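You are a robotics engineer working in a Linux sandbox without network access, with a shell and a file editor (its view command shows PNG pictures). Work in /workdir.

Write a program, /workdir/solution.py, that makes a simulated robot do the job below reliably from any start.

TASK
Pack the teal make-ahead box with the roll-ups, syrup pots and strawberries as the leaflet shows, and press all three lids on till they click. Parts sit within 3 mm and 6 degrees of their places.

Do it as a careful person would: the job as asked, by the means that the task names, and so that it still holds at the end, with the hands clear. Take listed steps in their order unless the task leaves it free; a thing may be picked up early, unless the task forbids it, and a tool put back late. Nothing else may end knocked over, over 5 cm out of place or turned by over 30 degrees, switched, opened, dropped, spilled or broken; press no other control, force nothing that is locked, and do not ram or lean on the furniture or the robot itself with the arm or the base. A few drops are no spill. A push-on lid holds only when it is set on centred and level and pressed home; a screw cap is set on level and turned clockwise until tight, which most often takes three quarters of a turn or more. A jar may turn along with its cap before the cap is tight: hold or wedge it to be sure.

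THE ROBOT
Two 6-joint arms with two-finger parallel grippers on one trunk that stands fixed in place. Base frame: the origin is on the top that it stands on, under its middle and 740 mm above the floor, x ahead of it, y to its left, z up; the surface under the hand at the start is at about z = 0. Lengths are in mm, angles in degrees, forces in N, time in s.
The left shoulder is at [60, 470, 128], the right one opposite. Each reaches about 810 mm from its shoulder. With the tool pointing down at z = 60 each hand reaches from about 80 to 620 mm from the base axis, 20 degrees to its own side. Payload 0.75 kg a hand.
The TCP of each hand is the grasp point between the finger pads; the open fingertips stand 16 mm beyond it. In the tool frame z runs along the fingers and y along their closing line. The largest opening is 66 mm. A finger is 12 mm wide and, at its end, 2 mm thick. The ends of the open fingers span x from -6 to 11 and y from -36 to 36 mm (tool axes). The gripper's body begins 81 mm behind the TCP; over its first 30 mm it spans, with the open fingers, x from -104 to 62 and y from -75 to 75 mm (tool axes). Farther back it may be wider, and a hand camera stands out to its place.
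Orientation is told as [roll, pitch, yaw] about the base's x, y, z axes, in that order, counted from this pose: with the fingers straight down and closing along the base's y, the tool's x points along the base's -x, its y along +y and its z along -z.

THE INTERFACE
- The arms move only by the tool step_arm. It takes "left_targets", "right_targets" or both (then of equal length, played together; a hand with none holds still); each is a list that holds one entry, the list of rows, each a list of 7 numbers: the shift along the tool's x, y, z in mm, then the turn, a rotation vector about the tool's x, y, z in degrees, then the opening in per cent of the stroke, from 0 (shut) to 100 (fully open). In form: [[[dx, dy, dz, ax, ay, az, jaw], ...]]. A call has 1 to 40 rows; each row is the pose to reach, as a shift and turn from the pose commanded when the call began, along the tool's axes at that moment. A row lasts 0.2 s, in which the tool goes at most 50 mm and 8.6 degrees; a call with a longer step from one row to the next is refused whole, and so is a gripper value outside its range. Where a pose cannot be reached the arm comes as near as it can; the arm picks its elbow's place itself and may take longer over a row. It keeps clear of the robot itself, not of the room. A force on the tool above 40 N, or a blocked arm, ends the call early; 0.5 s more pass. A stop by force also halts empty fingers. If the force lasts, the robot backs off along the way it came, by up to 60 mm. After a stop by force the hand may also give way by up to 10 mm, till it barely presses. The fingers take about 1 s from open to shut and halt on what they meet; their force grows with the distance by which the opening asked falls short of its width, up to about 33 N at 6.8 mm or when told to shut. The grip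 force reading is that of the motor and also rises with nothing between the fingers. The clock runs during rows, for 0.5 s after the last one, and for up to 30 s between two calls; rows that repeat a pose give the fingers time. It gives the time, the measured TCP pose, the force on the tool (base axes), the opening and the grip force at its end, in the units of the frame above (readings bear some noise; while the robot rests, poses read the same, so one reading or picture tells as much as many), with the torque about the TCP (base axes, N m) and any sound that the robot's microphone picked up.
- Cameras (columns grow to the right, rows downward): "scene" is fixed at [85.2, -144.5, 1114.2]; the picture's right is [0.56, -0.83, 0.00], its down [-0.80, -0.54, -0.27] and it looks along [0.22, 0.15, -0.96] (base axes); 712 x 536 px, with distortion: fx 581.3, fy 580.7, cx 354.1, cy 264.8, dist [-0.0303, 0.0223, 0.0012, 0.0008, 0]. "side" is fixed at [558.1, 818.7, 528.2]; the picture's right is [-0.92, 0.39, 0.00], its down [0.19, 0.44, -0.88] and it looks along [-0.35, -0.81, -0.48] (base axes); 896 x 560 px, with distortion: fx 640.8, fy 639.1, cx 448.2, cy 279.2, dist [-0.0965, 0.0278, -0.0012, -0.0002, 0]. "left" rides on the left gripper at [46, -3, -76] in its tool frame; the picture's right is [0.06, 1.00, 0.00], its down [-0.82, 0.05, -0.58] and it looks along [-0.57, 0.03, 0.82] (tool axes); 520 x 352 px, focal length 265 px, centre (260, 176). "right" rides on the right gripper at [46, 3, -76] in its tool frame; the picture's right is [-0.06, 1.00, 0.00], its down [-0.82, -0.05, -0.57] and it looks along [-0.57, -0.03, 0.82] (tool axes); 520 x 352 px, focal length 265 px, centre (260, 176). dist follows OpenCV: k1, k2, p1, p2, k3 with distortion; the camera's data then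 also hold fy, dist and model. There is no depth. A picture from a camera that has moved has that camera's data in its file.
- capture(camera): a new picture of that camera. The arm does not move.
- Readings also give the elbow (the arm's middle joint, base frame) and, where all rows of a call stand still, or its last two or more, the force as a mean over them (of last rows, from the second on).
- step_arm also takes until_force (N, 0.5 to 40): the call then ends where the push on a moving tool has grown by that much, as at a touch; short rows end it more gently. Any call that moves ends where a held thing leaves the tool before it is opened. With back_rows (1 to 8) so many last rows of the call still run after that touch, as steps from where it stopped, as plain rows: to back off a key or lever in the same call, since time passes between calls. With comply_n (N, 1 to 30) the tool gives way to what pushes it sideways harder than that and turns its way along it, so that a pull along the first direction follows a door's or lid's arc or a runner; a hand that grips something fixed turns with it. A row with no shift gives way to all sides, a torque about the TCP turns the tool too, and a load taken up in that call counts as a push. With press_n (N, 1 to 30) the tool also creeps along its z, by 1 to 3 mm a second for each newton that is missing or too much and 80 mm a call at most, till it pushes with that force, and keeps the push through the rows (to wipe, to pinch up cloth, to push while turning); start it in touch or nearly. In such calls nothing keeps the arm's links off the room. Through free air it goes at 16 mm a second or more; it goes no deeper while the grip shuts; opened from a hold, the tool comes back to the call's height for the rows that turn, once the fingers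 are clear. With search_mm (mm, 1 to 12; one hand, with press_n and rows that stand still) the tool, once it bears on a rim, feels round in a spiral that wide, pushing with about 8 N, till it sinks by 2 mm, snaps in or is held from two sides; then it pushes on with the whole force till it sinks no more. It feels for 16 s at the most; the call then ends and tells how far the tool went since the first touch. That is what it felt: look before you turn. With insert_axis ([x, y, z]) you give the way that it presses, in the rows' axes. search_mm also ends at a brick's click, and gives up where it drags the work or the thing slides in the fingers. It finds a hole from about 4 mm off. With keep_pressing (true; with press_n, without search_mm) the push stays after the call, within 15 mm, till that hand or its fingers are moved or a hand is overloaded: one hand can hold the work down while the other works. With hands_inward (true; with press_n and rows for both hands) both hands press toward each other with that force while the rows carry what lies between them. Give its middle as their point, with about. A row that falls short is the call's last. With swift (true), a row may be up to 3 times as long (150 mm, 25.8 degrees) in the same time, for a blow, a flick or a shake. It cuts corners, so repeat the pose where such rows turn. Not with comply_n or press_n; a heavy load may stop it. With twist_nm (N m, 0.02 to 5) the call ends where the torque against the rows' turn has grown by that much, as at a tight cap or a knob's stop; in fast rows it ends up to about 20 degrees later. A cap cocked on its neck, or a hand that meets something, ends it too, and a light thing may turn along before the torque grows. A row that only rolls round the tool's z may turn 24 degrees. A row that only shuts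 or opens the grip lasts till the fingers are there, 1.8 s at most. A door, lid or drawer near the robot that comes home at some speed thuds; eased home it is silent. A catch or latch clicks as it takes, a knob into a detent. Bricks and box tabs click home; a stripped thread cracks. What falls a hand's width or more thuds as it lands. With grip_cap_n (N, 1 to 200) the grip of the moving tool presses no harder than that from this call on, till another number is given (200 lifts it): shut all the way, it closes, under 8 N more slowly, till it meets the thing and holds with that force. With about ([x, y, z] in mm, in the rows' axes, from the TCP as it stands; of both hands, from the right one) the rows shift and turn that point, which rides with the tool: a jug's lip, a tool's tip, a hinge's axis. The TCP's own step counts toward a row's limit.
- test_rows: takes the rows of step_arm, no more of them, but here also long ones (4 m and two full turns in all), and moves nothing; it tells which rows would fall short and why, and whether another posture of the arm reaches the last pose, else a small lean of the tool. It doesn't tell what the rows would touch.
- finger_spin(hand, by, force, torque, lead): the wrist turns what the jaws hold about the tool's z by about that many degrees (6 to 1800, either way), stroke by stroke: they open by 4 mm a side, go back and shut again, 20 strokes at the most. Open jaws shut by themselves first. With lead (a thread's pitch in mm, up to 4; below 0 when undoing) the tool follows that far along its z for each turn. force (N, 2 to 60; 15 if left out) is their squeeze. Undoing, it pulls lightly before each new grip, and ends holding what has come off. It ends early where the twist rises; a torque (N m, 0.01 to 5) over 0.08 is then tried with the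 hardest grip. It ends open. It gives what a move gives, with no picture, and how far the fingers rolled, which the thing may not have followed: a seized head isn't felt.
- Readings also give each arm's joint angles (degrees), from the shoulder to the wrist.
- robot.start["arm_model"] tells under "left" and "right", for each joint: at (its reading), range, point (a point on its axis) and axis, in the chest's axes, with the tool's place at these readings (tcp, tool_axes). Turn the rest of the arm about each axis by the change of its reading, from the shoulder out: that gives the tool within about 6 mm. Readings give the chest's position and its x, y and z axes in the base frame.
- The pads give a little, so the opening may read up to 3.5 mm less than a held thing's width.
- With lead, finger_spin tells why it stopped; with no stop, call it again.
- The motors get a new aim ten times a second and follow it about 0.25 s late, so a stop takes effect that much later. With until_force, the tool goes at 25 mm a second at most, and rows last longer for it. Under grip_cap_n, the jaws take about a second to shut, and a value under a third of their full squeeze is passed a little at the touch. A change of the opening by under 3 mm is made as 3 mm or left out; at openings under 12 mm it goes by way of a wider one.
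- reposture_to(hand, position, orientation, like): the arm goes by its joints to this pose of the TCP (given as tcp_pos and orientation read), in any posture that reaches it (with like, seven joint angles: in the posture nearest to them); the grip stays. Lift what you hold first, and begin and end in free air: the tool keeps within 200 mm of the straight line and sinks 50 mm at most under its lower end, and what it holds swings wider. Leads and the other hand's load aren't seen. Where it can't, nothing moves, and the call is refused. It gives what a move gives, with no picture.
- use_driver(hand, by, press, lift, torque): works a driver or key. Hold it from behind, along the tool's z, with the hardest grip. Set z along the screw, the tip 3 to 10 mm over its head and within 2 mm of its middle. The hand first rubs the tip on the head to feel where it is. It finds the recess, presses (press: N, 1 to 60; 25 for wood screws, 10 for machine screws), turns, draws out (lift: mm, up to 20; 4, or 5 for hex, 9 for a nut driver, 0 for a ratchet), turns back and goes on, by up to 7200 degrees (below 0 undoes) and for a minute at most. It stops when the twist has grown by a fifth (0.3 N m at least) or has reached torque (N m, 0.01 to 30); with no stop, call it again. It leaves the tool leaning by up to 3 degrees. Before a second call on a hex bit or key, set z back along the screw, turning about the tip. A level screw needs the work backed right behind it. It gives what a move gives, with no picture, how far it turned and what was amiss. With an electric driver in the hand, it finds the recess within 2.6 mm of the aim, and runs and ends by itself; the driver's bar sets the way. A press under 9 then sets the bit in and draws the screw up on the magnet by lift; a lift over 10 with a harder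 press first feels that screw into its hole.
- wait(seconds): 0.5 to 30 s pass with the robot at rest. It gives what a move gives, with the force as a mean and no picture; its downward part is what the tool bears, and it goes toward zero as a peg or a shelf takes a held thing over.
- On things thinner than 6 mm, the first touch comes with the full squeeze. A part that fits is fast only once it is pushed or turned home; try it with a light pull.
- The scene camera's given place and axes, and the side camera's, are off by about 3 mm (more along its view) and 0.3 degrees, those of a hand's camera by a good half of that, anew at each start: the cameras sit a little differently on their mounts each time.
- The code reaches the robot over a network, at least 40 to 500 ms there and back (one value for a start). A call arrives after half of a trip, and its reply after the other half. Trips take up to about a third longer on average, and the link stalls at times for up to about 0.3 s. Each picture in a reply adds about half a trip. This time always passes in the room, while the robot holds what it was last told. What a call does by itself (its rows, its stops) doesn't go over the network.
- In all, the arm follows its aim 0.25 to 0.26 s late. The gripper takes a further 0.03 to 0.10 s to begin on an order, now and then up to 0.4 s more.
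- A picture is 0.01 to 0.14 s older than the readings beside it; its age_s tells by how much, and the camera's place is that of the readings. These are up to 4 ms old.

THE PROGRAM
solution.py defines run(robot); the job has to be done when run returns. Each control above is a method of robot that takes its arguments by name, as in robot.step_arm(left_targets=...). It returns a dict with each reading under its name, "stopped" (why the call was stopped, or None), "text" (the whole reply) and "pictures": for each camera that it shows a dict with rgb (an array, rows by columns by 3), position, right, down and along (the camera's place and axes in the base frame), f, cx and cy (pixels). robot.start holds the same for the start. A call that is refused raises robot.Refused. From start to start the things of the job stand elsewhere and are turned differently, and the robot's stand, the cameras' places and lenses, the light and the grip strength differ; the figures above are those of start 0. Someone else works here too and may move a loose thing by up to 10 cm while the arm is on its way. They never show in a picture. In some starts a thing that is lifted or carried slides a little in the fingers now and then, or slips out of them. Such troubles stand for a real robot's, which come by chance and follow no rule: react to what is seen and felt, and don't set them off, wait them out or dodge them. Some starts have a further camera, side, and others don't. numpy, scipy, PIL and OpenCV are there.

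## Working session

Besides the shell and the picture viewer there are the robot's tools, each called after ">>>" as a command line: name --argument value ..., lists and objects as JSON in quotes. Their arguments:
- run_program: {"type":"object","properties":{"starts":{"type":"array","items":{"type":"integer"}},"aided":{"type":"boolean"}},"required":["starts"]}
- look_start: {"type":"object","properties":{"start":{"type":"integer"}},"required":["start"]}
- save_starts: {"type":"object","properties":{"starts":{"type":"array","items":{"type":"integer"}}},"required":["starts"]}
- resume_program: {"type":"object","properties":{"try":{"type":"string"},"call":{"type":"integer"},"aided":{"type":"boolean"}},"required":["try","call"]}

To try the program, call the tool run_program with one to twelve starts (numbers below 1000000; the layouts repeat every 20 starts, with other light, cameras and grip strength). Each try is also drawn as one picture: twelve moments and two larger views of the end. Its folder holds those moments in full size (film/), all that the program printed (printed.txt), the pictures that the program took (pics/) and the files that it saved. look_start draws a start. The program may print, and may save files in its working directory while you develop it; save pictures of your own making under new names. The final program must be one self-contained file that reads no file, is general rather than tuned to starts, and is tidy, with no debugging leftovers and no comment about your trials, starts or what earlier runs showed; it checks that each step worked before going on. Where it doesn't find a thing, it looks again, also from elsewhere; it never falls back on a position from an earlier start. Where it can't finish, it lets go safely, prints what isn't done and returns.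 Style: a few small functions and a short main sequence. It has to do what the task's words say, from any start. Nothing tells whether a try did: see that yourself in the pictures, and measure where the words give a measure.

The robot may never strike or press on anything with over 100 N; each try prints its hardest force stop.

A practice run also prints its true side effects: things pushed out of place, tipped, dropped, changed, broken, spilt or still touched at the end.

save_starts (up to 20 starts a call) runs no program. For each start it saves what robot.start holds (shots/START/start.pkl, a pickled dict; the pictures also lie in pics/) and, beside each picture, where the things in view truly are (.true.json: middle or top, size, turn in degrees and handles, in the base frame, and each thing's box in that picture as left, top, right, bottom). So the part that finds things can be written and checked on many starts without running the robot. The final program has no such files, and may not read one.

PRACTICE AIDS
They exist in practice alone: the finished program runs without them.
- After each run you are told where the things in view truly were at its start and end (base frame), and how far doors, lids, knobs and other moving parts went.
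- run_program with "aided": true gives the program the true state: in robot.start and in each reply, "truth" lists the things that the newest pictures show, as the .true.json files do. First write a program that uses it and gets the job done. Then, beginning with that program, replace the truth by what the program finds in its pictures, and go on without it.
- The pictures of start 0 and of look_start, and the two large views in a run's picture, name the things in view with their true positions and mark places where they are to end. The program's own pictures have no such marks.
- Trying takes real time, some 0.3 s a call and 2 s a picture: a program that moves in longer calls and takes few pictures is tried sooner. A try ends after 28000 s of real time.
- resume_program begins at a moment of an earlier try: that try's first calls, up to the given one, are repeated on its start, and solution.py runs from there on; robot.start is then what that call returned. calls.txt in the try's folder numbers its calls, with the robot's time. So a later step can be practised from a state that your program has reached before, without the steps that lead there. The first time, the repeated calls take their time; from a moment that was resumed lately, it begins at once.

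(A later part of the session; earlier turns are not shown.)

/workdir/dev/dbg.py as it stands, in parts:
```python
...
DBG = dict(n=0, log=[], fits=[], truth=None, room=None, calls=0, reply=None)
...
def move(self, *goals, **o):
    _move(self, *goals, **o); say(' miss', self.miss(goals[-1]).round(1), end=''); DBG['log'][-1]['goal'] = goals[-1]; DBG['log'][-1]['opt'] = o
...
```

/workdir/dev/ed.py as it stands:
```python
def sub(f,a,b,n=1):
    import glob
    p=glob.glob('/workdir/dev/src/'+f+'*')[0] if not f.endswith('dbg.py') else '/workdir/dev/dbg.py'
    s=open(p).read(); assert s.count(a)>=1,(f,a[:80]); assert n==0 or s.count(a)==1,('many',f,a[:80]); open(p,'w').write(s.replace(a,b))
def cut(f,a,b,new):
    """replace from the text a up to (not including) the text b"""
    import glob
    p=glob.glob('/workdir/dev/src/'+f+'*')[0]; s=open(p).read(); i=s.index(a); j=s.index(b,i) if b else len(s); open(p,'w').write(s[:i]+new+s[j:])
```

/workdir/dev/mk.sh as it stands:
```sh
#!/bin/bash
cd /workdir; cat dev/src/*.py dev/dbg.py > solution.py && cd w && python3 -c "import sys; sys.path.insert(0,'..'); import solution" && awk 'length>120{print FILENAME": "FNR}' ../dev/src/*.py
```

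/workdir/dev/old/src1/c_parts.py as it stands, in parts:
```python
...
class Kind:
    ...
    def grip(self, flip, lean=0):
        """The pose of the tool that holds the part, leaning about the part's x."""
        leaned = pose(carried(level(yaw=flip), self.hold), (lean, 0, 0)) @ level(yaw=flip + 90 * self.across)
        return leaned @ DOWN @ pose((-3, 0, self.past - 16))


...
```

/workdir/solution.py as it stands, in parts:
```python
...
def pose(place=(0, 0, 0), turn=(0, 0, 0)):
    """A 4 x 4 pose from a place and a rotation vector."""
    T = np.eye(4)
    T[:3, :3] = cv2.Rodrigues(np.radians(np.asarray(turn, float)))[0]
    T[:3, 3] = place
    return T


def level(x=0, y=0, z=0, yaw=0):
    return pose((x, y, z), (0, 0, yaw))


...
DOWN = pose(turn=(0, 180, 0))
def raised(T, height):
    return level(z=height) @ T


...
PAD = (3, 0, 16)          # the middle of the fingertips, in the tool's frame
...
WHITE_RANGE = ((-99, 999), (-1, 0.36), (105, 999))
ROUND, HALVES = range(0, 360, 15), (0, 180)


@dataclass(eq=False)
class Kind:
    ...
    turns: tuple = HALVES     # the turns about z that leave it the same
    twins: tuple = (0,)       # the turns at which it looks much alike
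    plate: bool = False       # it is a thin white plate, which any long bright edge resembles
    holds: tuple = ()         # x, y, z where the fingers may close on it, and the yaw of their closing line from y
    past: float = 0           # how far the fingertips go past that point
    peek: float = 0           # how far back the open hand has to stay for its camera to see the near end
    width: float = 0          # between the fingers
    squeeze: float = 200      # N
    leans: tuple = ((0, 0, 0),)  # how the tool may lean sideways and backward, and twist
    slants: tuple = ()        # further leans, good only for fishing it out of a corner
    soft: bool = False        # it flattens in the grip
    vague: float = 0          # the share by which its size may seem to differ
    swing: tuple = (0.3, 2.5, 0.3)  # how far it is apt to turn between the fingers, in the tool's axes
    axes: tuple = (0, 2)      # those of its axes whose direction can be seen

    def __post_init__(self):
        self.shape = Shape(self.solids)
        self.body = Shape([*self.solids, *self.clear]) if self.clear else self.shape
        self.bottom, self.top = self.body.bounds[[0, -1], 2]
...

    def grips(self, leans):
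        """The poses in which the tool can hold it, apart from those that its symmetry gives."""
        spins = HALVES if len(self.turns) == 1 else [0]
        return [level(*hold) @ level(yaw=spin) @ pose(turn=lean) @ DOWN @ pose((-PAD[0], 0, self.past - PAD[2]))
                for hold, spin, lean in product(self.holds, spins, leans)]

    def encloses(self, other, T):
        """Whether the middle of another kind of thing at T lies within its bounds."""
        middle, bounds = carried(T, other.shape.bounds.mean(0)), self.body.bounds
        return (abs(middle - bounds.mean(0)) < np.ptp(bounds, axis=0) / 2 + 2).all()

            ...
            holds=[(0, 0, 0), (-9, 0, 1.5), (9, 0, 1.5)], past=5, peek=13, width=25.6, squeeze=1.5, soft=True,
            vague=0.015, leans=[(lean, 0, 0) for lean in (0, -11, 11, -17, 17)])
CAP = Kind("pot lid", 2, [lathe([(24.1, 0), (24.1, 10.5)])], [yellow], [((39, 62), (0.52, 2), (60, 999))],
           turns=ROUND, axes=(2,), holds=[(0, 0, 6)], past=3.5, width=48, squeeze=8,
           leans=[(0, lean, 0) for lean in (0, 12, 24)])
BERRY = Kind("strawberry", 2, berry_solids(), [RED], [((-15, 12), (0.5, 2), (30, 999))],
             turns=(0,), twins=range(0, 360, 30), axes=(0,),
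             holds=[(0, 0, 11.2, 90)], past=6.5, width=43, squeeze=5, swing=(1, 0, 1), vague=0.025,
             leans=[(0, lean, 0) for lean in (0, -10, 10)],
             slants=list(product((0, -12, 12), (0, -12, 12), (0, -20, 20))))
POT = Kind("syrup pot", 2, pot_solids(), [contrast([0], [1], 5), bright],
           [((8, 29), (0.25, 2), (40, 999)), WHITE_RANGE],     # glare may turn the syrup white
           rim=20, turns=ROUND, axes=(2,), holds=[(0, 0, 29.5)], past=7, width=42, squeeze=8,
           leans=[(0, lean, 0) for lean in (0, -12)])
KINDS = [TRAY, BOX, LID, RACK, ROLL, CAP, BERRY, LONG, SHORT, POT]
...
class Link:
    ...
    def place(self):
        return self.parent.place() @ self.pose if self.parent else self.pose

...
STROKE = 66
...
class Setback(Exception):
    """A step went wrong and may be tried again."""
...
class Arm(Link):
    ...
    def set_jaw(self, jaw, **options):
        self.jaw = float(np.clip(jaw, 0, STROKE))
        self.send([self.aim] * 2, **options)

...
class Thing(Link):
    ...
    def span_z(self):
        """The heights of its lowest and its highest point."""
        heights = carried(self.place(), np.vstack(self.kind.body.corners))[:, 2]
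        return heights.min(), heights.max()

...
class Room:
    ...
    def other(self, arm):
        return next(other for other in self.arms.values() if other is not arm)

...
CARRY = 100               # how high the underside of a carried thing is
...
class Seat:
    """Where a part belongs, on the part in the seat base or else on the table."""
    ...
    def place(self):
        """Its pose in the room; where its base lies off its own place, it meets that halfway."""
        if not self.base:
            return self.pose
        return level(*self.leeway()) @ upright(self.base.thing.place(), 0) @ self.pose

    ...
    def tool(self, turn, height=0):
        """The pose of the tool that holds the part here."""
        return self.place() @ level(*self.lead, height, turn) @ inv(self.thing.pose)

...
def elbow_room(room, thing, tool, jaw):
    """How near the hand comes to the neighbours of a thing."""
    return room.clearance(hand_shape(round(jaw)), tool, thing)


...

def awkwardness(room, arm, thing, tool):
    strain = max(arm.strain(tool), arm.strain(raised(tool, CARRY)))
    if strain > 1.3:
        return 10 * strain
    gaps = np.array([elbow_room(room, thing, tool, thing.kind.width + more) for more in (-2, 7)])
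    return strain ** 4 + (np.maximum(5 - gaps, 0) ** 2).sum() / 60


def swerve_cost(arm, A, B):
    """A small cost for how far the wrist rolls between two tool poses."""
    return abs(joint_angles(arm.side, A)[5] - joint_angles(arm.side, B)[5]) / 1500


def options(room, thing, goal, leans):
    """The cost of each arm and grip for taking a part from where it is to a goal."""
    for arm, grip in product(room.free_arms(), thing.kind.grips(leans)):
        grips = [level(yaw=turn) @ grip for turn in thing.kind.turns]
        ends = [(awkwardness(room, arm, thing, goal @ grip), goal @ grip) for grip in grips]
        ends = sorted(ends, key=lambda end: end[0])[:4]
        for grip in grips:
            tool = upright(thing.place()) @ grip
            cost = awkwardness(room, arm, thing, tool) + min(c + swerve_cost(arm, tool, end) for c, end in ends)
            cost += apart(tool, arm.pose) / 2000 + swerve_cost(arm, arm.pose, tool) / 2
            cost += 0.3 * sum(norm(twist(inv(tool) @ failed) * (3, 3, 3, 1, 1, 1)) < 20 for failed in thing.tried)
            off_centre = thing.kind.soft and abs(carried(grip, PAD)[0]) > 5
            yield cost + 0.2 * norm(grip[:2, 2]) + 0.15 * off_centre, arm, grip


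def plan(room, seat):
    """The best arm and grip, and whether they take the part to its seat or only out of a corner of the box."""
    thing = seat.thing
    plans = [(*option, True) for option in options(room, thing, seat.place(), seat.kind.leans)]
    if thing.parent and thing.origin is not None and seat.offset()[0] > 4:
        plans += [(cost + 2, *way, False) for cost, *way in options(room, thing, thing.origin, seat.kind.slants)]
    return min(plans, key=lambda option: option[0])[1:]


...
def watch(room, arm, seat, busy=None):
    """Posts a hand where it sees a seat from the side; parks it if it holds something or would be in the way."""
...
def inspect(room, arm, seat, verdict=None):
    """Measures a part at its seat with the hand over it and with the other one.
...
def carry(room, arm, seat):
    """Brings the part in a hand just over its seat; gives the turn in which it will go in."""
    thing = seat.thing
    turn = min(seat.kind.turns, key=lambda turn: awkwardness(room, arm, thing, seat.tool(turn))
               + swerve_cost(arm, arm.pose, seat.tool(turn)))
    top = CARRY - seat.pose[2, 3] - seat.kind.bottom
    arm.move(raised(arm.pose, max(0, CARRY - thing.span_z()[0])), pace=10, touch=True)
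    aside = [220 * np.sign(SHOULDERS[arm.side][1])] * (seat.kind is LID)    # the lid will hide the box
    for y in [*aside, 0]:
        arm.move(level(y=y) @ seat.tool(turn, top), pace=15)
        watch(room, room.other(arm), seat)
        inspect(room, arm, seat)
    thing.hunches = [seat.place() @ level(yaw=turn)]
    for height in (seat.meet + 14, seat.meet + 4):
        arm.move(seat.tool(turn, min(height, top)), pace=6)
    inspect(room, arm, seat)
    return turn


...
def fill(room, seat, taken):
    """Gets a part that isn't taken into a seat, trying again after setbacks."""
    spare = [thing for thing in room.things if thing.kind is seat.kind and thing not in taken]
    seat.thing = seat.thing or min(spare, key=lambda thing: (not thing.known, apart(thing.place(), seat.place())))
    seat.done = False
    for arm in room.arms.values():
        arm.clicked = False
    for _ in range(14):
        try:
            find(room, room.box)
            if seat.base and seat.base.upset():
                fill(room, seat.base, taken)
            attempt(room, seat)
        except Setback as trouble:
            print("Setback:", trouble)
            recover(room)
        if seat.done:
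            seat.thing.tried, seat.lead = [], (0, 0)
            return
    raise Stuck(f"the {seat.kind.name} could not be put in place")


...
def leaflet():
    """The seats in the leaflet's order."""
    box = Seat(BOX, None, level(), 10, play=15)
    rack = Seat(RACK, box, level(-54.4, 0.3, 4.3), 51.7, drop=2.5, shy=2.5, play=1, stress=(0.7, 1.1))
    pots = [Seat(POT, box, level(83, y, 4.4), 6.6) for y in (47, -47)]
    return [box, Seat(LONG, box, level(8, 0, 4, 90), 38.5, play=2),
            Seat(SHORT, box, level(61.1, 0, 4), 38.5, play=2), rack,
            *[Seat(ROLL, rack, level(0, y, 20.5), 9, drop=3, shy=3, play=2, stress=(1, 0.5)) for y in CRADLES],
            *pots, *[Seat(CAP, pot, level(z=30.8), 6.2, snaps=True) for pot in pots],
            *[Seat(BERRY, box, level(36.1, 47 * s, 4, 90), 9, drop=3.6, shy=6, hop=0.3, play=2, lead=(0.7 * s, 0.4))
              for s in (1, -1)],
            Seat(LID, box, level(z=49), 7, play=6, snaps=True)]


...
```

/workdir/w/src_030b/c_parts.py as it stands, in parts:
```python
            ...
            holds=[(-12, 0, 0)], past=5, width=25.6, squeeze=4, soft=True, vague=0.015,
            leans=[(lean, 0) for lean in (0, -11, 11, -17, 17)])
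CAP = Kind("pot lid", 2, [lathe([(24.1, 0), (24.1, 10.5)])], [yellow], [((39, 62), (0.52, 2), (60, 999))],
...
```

View /workdir/w/s.png

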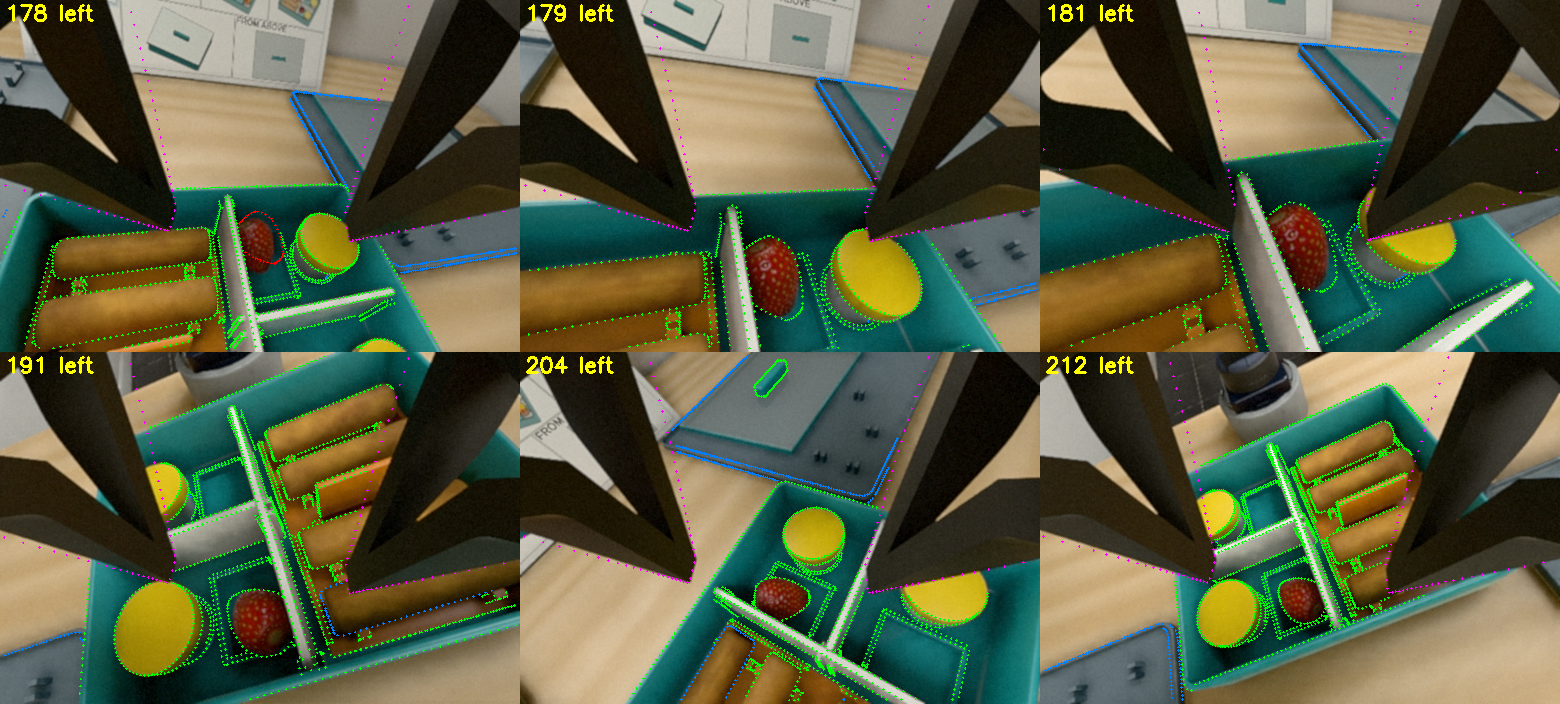

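```bash
cd /workdir && cat dev/src/a_geometry.py | sed -n 20,172p; grep -n "width\|fills" dev/src/*.py | cut -c1-170
```

```text
from scipy.spatial.transform import Rotation


# ---------------------------------------------------------------- geometry

def pose(place=(0, 0, 0), turn=(0, 0, 0)):
    """A 4 x 4 pose from a place and a rotation vector."""
    T = np.eye(4)
    T[:3, :3] = cv2.Rodrigues(np.radians(np.asarray(turn, float)))[0]
    T[:3, 3] = place
    return T


def level(x=0, y=0, z=0, yaw=0):
    return pose((x, y, z), (0, 0, yaw))


def twist(T):
    """The place and the rotation vector of a pose, as six numbers."""
    return np.r_[T[:3, 3], Rotation.from_matrix(T[:3, :3]).as_rotvec(degrees=True)]


def nudged(T, step):
    return T @ pose(step[:3], step[3:])


DOWN = pose(turn=(0, 180, 0))


def raised(T, height):
    return level(z=height) @ T


def adjoint(T):
    """Turns small steps of the frame T into steps of the frame that T is told in."""
    R = T[:3, :3]
    return np.block([[R, np.radians(np.cross(T[:3, 3], R, axisb=0, axisc=0))], [0 * R, R]])


def heading(T):
    return np.degrees(np.arctan2(T[1, 0], T[0, 0]))


def upright(T, z=None):
    """The level pose with the same place and heading, or else at this height."""
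    return level(T[0, 3], T[1, 3], T[2, 3] if z is None else z, heading(T))


def apart(A, B):
    """The distance between two poses, seen from above."""
    return norm(A[:2, 3] - B[:2, 3])


def wrap(angle, period=360):
    return (angle + period / 2) % period - period / 2


def carried(T, points):
    return np.asarray(points, float) @ T[:3, :3].T + T[:3, 3]


def variances(*spreads):
    return np.diag(np.square(np.array(spreads, float)))


def block(xs, ys, zs):
    return np.array([(x, y, z) for x in xs for y in ys for z in zs], float)


def lathe(profile, sides=32):
    """The corners of a round solid from its (radius, height) profile."""
    a = np.arange(sides) * 2 * np.pi / sides
    return np.vstack([np.c_[r * np.cos(a), r * np.sin(a), np.full(sides, z)] for r, z in profile])


def rounded(x, y, radius, profile, steps=3):
    """Copies of an (outset, height) profile round a rectangle with round corners."""
    out, z = np.array(profile, float).T
    loop = []
    for k, (sx, sy) in enumerate([(1, 1), (-1, 1), (-1, -1), (1, -1)]):
        for a in (k + np.linspace(0, 1, steps + 1)) * np.pi / 2:
            loop.append(np.c_[sx * (x - radius) + (radius + out) * np.cos(a),
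                              sy * (y - radius) + (radius + out) * np.sin(a), z])
    return loop


def wall(loop):
    """The convex pieces between neighbouring profiles of a closed loop."""
    return [np.r_[a, b] for a, b in zip(loop, loop[1:] + loop[:1]) if norm(a - b) > 1e-6]


class Shape:
    """A union of convex solids, with sample points along its edges."""

    def __init__(self, solids, spacing=3.0):
        hulls = [ConvexHull(points) for points in solids]
        self.corners = [h.points[h.vertices] for h in hulls]
        self.planes = [np.unique(h.equations.round(5), axis=0) for h in hulls]
        every = np.vstack(self.corners)
        self.bounds = block(*zip(every.min(0), every.max(0)))
        samples = []
        for k, hull in enumerate(hulls):
            rows = self._edge_samples(hull, spacing)
            for planes in self.planes[:k] + self.planes[k + 1:]:
                rows = rows[(rows[:, :3] @ planes[:, :3].T + planes[:, 3]).max(1) > 0.02]
            samples.append(rows)
        samples = np.vstack(samples)
        self.points, self.along, self.face_a, self.face_b = np.split(samples[:, :12], 4, axis=1)
        self.length, self.broad_a, self.broad_b = samples[:, 12], samples[:, 13] > 20, samples[:, 14] > 20
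        self.sharp = (self.face_a * self.face_b).sum(1) < 0.6

    @staticmethod
    def _edge_samples(hull, spacing):
        rows, normals = [], hull.equations[:, :3]
        for i, triangle in enumerate(hull.simplices):
            for corner, j in enumerate(hull.neighbors[i]):
                if j > i and normals[i] @ normals[j] < 0.9999:
                    a, b = hull.points[np.delete(triangle, corner)]
                    size = norm(b - a)
                    n = max(1, round(size / spacing))
                    breadths = norm(np.cross(hull.points[hull.simplices[[i, j]]] - a, b - a), axis=2).max(1) / size
                    rows += [[*(a + (b - a) * (m + 0.5) / n), *(b - a) / size,
                              *normals[i], *normals[j], size / n, *breadths] for m in range(n)]
        return np.array(rows)

    @staticmethod
    def _near(seen, rays, grow):
        """Which rays pass through the rectangle round these points of a camera's frame."""
        if seen[:, 2].min() < 5:
            return np.full(len(rays), seen[:, 2].max() > 5)
        flat, margin = seen[:, :2] / seen[:, 2:], (2 * abs(grow) + 0.1) / seen[:, 2].min()
        return ((rays[:, :2] > flat.min(0) - margin) & (rays[:, :2] < flat.max(0) + margin)).all(1)

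    def depth(self, T, rays, grow=0.0):
        """How deep the rays (x, y, 1) of a camera go before they meet the shape at T."""
        depth, back = np.full(len(rays), np.inf), inv(T)
        if not self._near(carried(T, self.bounds), rays, grow).any():
            return depth
        origin, ways = back[:3, 3], rays @ back[:3, :3].T
        for corners, planes in zip(self.corners, self.planes):
            near = self._near(carried(T, corners), rays, grow)
            if near.any():
                slope = ways[near] @ planes[:, :3].T + 1e-12
                t = -(planes[:, :3] @ origin + planes[:, 3] - grow) / slope
                enter, leave = np.where(slope < 0, t, 0).max(1), np.where(slope > 0, t, np.inf).min(1)
                depth[near] = np.minimum(depth[near], np.where(enter < leave, enter, np.inf))
        return depth

    def gap(self, points):
        """About how far the nearest of these points is from the shape, up to 15; negative inside."""
        low, high = self.bounds[0] - 15, self.bounds[-1] + 15
        points = points[((points > low) & (points < high)).all(1)]
        return min((points @ planes[:, :3].T + planes[:, 3]).max(1).min(initial=15) for planes in self.planes)
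dev/src/b_vision.py:139:            miss, width = offset - (J @ step)[:, None], np.hypot(blur, outline.play)
dev/src/b_vision.py:140:            vote = strength * np.exp(-0.5 * (miss / width[:, None]) ** 2)
dev/src/b_vision.py:142:            weight = outline.weight * total / (total + 0.15) / (15 * width ** 2)
dev/src/c_parts.py:144:    width: float = 0          # between the fingers
dev/src/c_parts.py:174:    def fills(self, opening):
dev/src/c_parts.py:176:        return max(1.5, self.width - 8) < opening < self.width + 3
dev/src/c_parts.py:181:           holds=[(-113.3, 0, 42, 90), (-14, 91.5, 42), (-14, -91.5, 42)], past=12, width=3, swing=(3, 3, 1))
dev/src/c_parts.py:184:           holds=[(0, 0, 21)], past=4, width=15.6, leans=[(0, lean, 0) for lean in (0, -14, 14)])
dev/src/c_parts.py:186:            holds=[(0, 0, 30)], past=10, width=3.6)
dev/src/c_parts.py:188:            holds=[(0, 0, 32)], past=6, width=12, leans=[(0, lean, 0) for lean in (0, -20, 20)])
dev/src/c_parts.py:190:             holds=[(0, 0, 37)], past=10, width=4, leans=[(0, lean, 0) for lean in (0, -20, 20)])
dev/src/c_parts.py:192:            holds=[(0, 0, 0), (-9, 0, 1.5), (9, 0, 1.5)], past=5, peek=13, width=25.6, squeeze=1.5, soft=True,
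dev/src/c_parts.py:195:           turns=ROUND, axes=(2,), holds=[(0, 0, 6)], past=3.5, width=48, squeeze=8,
dev/src/c_parts.py:199:             holds=[(0, 0, 11.2, 90)], past=6.5, width=43, squeeze=5, swing=(1, 0, 1), vague=0.025,
dev/src/c_parts.py:204:           rim=20, turns=ROUND, axes=(2,), holds=[(0, 0, 29.5)], past=7, width=42, squeeze=8,
dev/src/f_room.py:79:        flat, turn = np.clip(self.parent.opening / self.kind.width, 0.7, 1), self.pose[:3, :3]
dev/src/g_job.py:186:    jaws = np.minimum(thing.kind.width + np.array([16, 12, 9, 6, 4]), STROKE)
dev/src/g_job.py:195:    gaps = np.array([elbow_room(room, thing, tool, thing.kind.width + more) for more in (-2, 7)])
dev/src/g_job.py:280:    if not thing.kind.fills(arm.opening):
dev/src/g_job.py:451:            if thing and thing.kind.fills(arm.opening):
dev/src/g_job.py:453:            if thing and not thing.kind.fills(arm.opening):
```

```bash
cd /workdir && python3 - <<'E'
import sys; sys.path.insert(0,'/workdir/dev')
from ed import *
sub('c_', '''    width: float = 0          # between the fingers
''', '''    width: float = 0          # between the fingers
    taper: float = 0          # how much narrower it is where they close across its x
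''')
sub('c_', '''    leans: tuple = ((0, 0, 0),)  # how the tool may lean sideways and backward, and twist
    slants: tuple = ()        # further leans, good only for fishing it out of a corner
''', '''    leans: tuple = ((0, 0),)  # how the tool may lean sideways and backward
    catches: tuple = ()       # further holds, good only for fishing it out of a corner
''')
cut('c_', '    def grips(self, leans):', '    def encloses', '''    def grips(self, fishing):
        """The poses in which the tool can hold it, apart from those that its symmetry gives."""
        holds, leans = (self.catches, SLANTS) if fishing else (self.holds, self.leans)
        spins, tips = HALVES if len(self.turns) == 1 else [0], pose((-PAD[0], 0, self.past - PAD[2]))
        return [level(*hold) @ level(yaw=spin) @ pose(turn=(*lean, 0)) @ DOWN @ tips
                for hold, spin, lean in product(holds, spins, leans)]

    def girth(self, grip):
        """Its width between the fingers in this grip."""
        return self.width - self.taper * (1 - grip[0, 1] ** 2)

''')
sub('c_', 'max(1.5, self.width - 8) < opening', 'max(1.5, self.width - self.taper - 8) < opening')
sub('c_', 'ROUND, HALVES = range(0, 360, 15), (0, 180)\n', 'ROUND, HALVES = range(0, 360, 15), (0, 180)\nSLANTS = list(product((0, -12, 12, -24, 24), (0, -12, 12)))\n')
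sub('c_', 'leans=[(0, lean, 0) for lean in (0, -14, 14)]', 'leans=[(0, 0), (0, -14), (0, 14)]')
sub('c_', 'leans=[(0, lean, 0) for lean in (0, -20, 20)]', 'leans=[(0, 0), (0, -20), (0, 20)]', 0)
sub('c_', 'leans=[(lean, 0, 0) for lean in (0, -11, 11, -17, 17)]', 'leans=[(lean, 0) for lean in (0, -11, 11, -17, 17)]')
sub('c_', 'leans=[(0, lean, 0) for lean in (0, 12, 24)]', 'leans=[(0, 0), (0, 12), (0, 24)]')
sub('c_', 'leans=[(0, lean, 0) for lean in (0, -12)]', 'leans=[(0, 0), (0, -12)]')
sub('c_', '''             holds=[(0, 0, 11.2, 90)], past=6.5, width=43, squeeze=5, swing=(1, 0, 1), vague=0.025,
             leans=[(0, lean, 0) for lean in (0, -10, 10)],
             slants=list(product((0, -12, 12), (0, -12, 12), (0, -20, 20))))
''', '''             holds=[(0, 0, 11.2, 90)], past=6.5, width=43, taper=10, squeeze=5, swing=(1, 0, 1), vague=0.025,
             leans=list(product((0, -3.5, 3.5), (0, -10, 10))),
             catches=[(0, 0, 16, 90), *[(-4, 0, 17.5, yaw) for yaw in range(-60, 61, 20)]])
''')
sub('g_', 'jaws = np.minimum(thing.kind.width + np.array([16, 12, 9, 6, 4]), STROKE)', 'jaws = np.minimum(thing.kind.girth(inv(thing.place()) @ tool) + np.array([16, 12, 9, 6, 4]), STROKE)')
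sub('g_', 'def awkwardness(room, arm, thing, tool):', 'def awkwardness(room, arm, thing, tool, girth):')
sub('g_', 'elbow_room(room, thing, tool, thing.kind.width + more)', 'elbow_room(room, thing, tool, girth + more)')
sub('g_', 'def options(room, thing, goal, leans):', 'def options(room, thing, goal, fishing):')
sub('g_', '''thing.kind.grips(leans)):
        grips = [level(yaw=turn) @ grip for turn in thing.kind.turns]
        ends = [(awkwardness(room, arm, thing, goal @ grip), goal @ grip) for grip in grips]
''', '''thing.kind.grips(fishing)):
        grips, girth = [level(yaw=turn) @ grip for turn in thing.kind.turns], thing.kind.girth(grip)
        ends = [(awkwardness(room, arm, thing, goal @ grip, girth), goal @ grip) for grip in grips]
''')
sub('g_', '''            cost = awkwardness(room, arm, thing, tool) + min(c + swerve_cost(arm, tool, end) for c, end in ends)
''', '''            cost = min(cost + swerve_cost(arm, tool, end) for cost, end in ends)
            cost += awkwardness(room, arm, thing, tool, girth)
''')
sub('g_', 'options(room, thing, seat.place(), seat.kind.leans)]', 'options(room, thing, seat.place(), False)]')
sub('g_', 'options(room, thing, thing.origin, seat.kind.slants)]', 'options(room, thing, thing.origin, True)]')
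sub('g_', 'awkwardness(room, arm, thing, seat.tool(turn))\n', 'awkwardness(room, arm, thing, seat.tool(turn), seat.kind.width)\n')
sub('g_', '''            *[Seat(BERRY, box, level(36.1, 47 * s, 4, 90), 9, drop=3.6, shy=6, hop=0.3, play=2, lead=(0.7 * s, 0.4))
              for s in (1, -1)],
''', '''            *[Seat(BERRY, box, level(36.1, y, 4, 90) @ firm_side, 9, drop=3.6, shy=6, hop=1.5, play=2)
              for y in (47, -47)],
''')
sub('g_', '''    pots = [Seat(POT''', '''    firm_side = pose(turn=(-4, 0, 0))    # set down leaning this way, a strawberry does not roll over
    pots = [Seat(POT''')
E
dev/mk.sh; cat > dev/exp_drop.py <<'E'


import random
_insert2 = insert
DROPS = {}
def insert(room, arm, seat):
    if seat.kind is BERRY and DROPS.get(seat, 0) < 2:
        rnd = random.Random(int(room.robot.start['left_tcp_pos'][0] * 1000) + 7 * len(DROPS) + DROPS.get(seat, 0) + DBG['calls'])
        DROPS[seat] = DROPS.get(seat, 0) + 1
        thing = seat.thing
        arm.move(raised(arm.pose, max(0, CARRY - thing.span_z()[0])), pace=10, touch=True)
        h = rnd.choice([96, 96, 96, 70, 40]); r = 14 * (h > 60)
        goal = level(rnd.uniform(-r, r), rnd.uniform(-r, r)) @ seat.tool(0, 96)
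        arm.move(goal, pace=15); watch(room, room.other(arm), seat); inspect(room, arm, seat)
        if h < 96: arm.move(level(rnd.uniform(-r, r), rnd.uniform(-r, r)) @ seat.tool(0, h), pace=10)
        arm.set_jaw(55); arm.move(raised(arm.pose, 96 - h + 5)); arm.set_jaw(0); DBG['tries'] = 0
        raise Setback(f'DROPPED from {h}')
    return _insert2(room, arm, seat)
E
cat dev/src/*.py dev/dbg.py dev/exp_drop.py | sed 's/for _ in range(14):/for _ in range(20):/' > solution.py; python3 -c "import solution"; rm -f trace.txt
```

```text
(no output)
```

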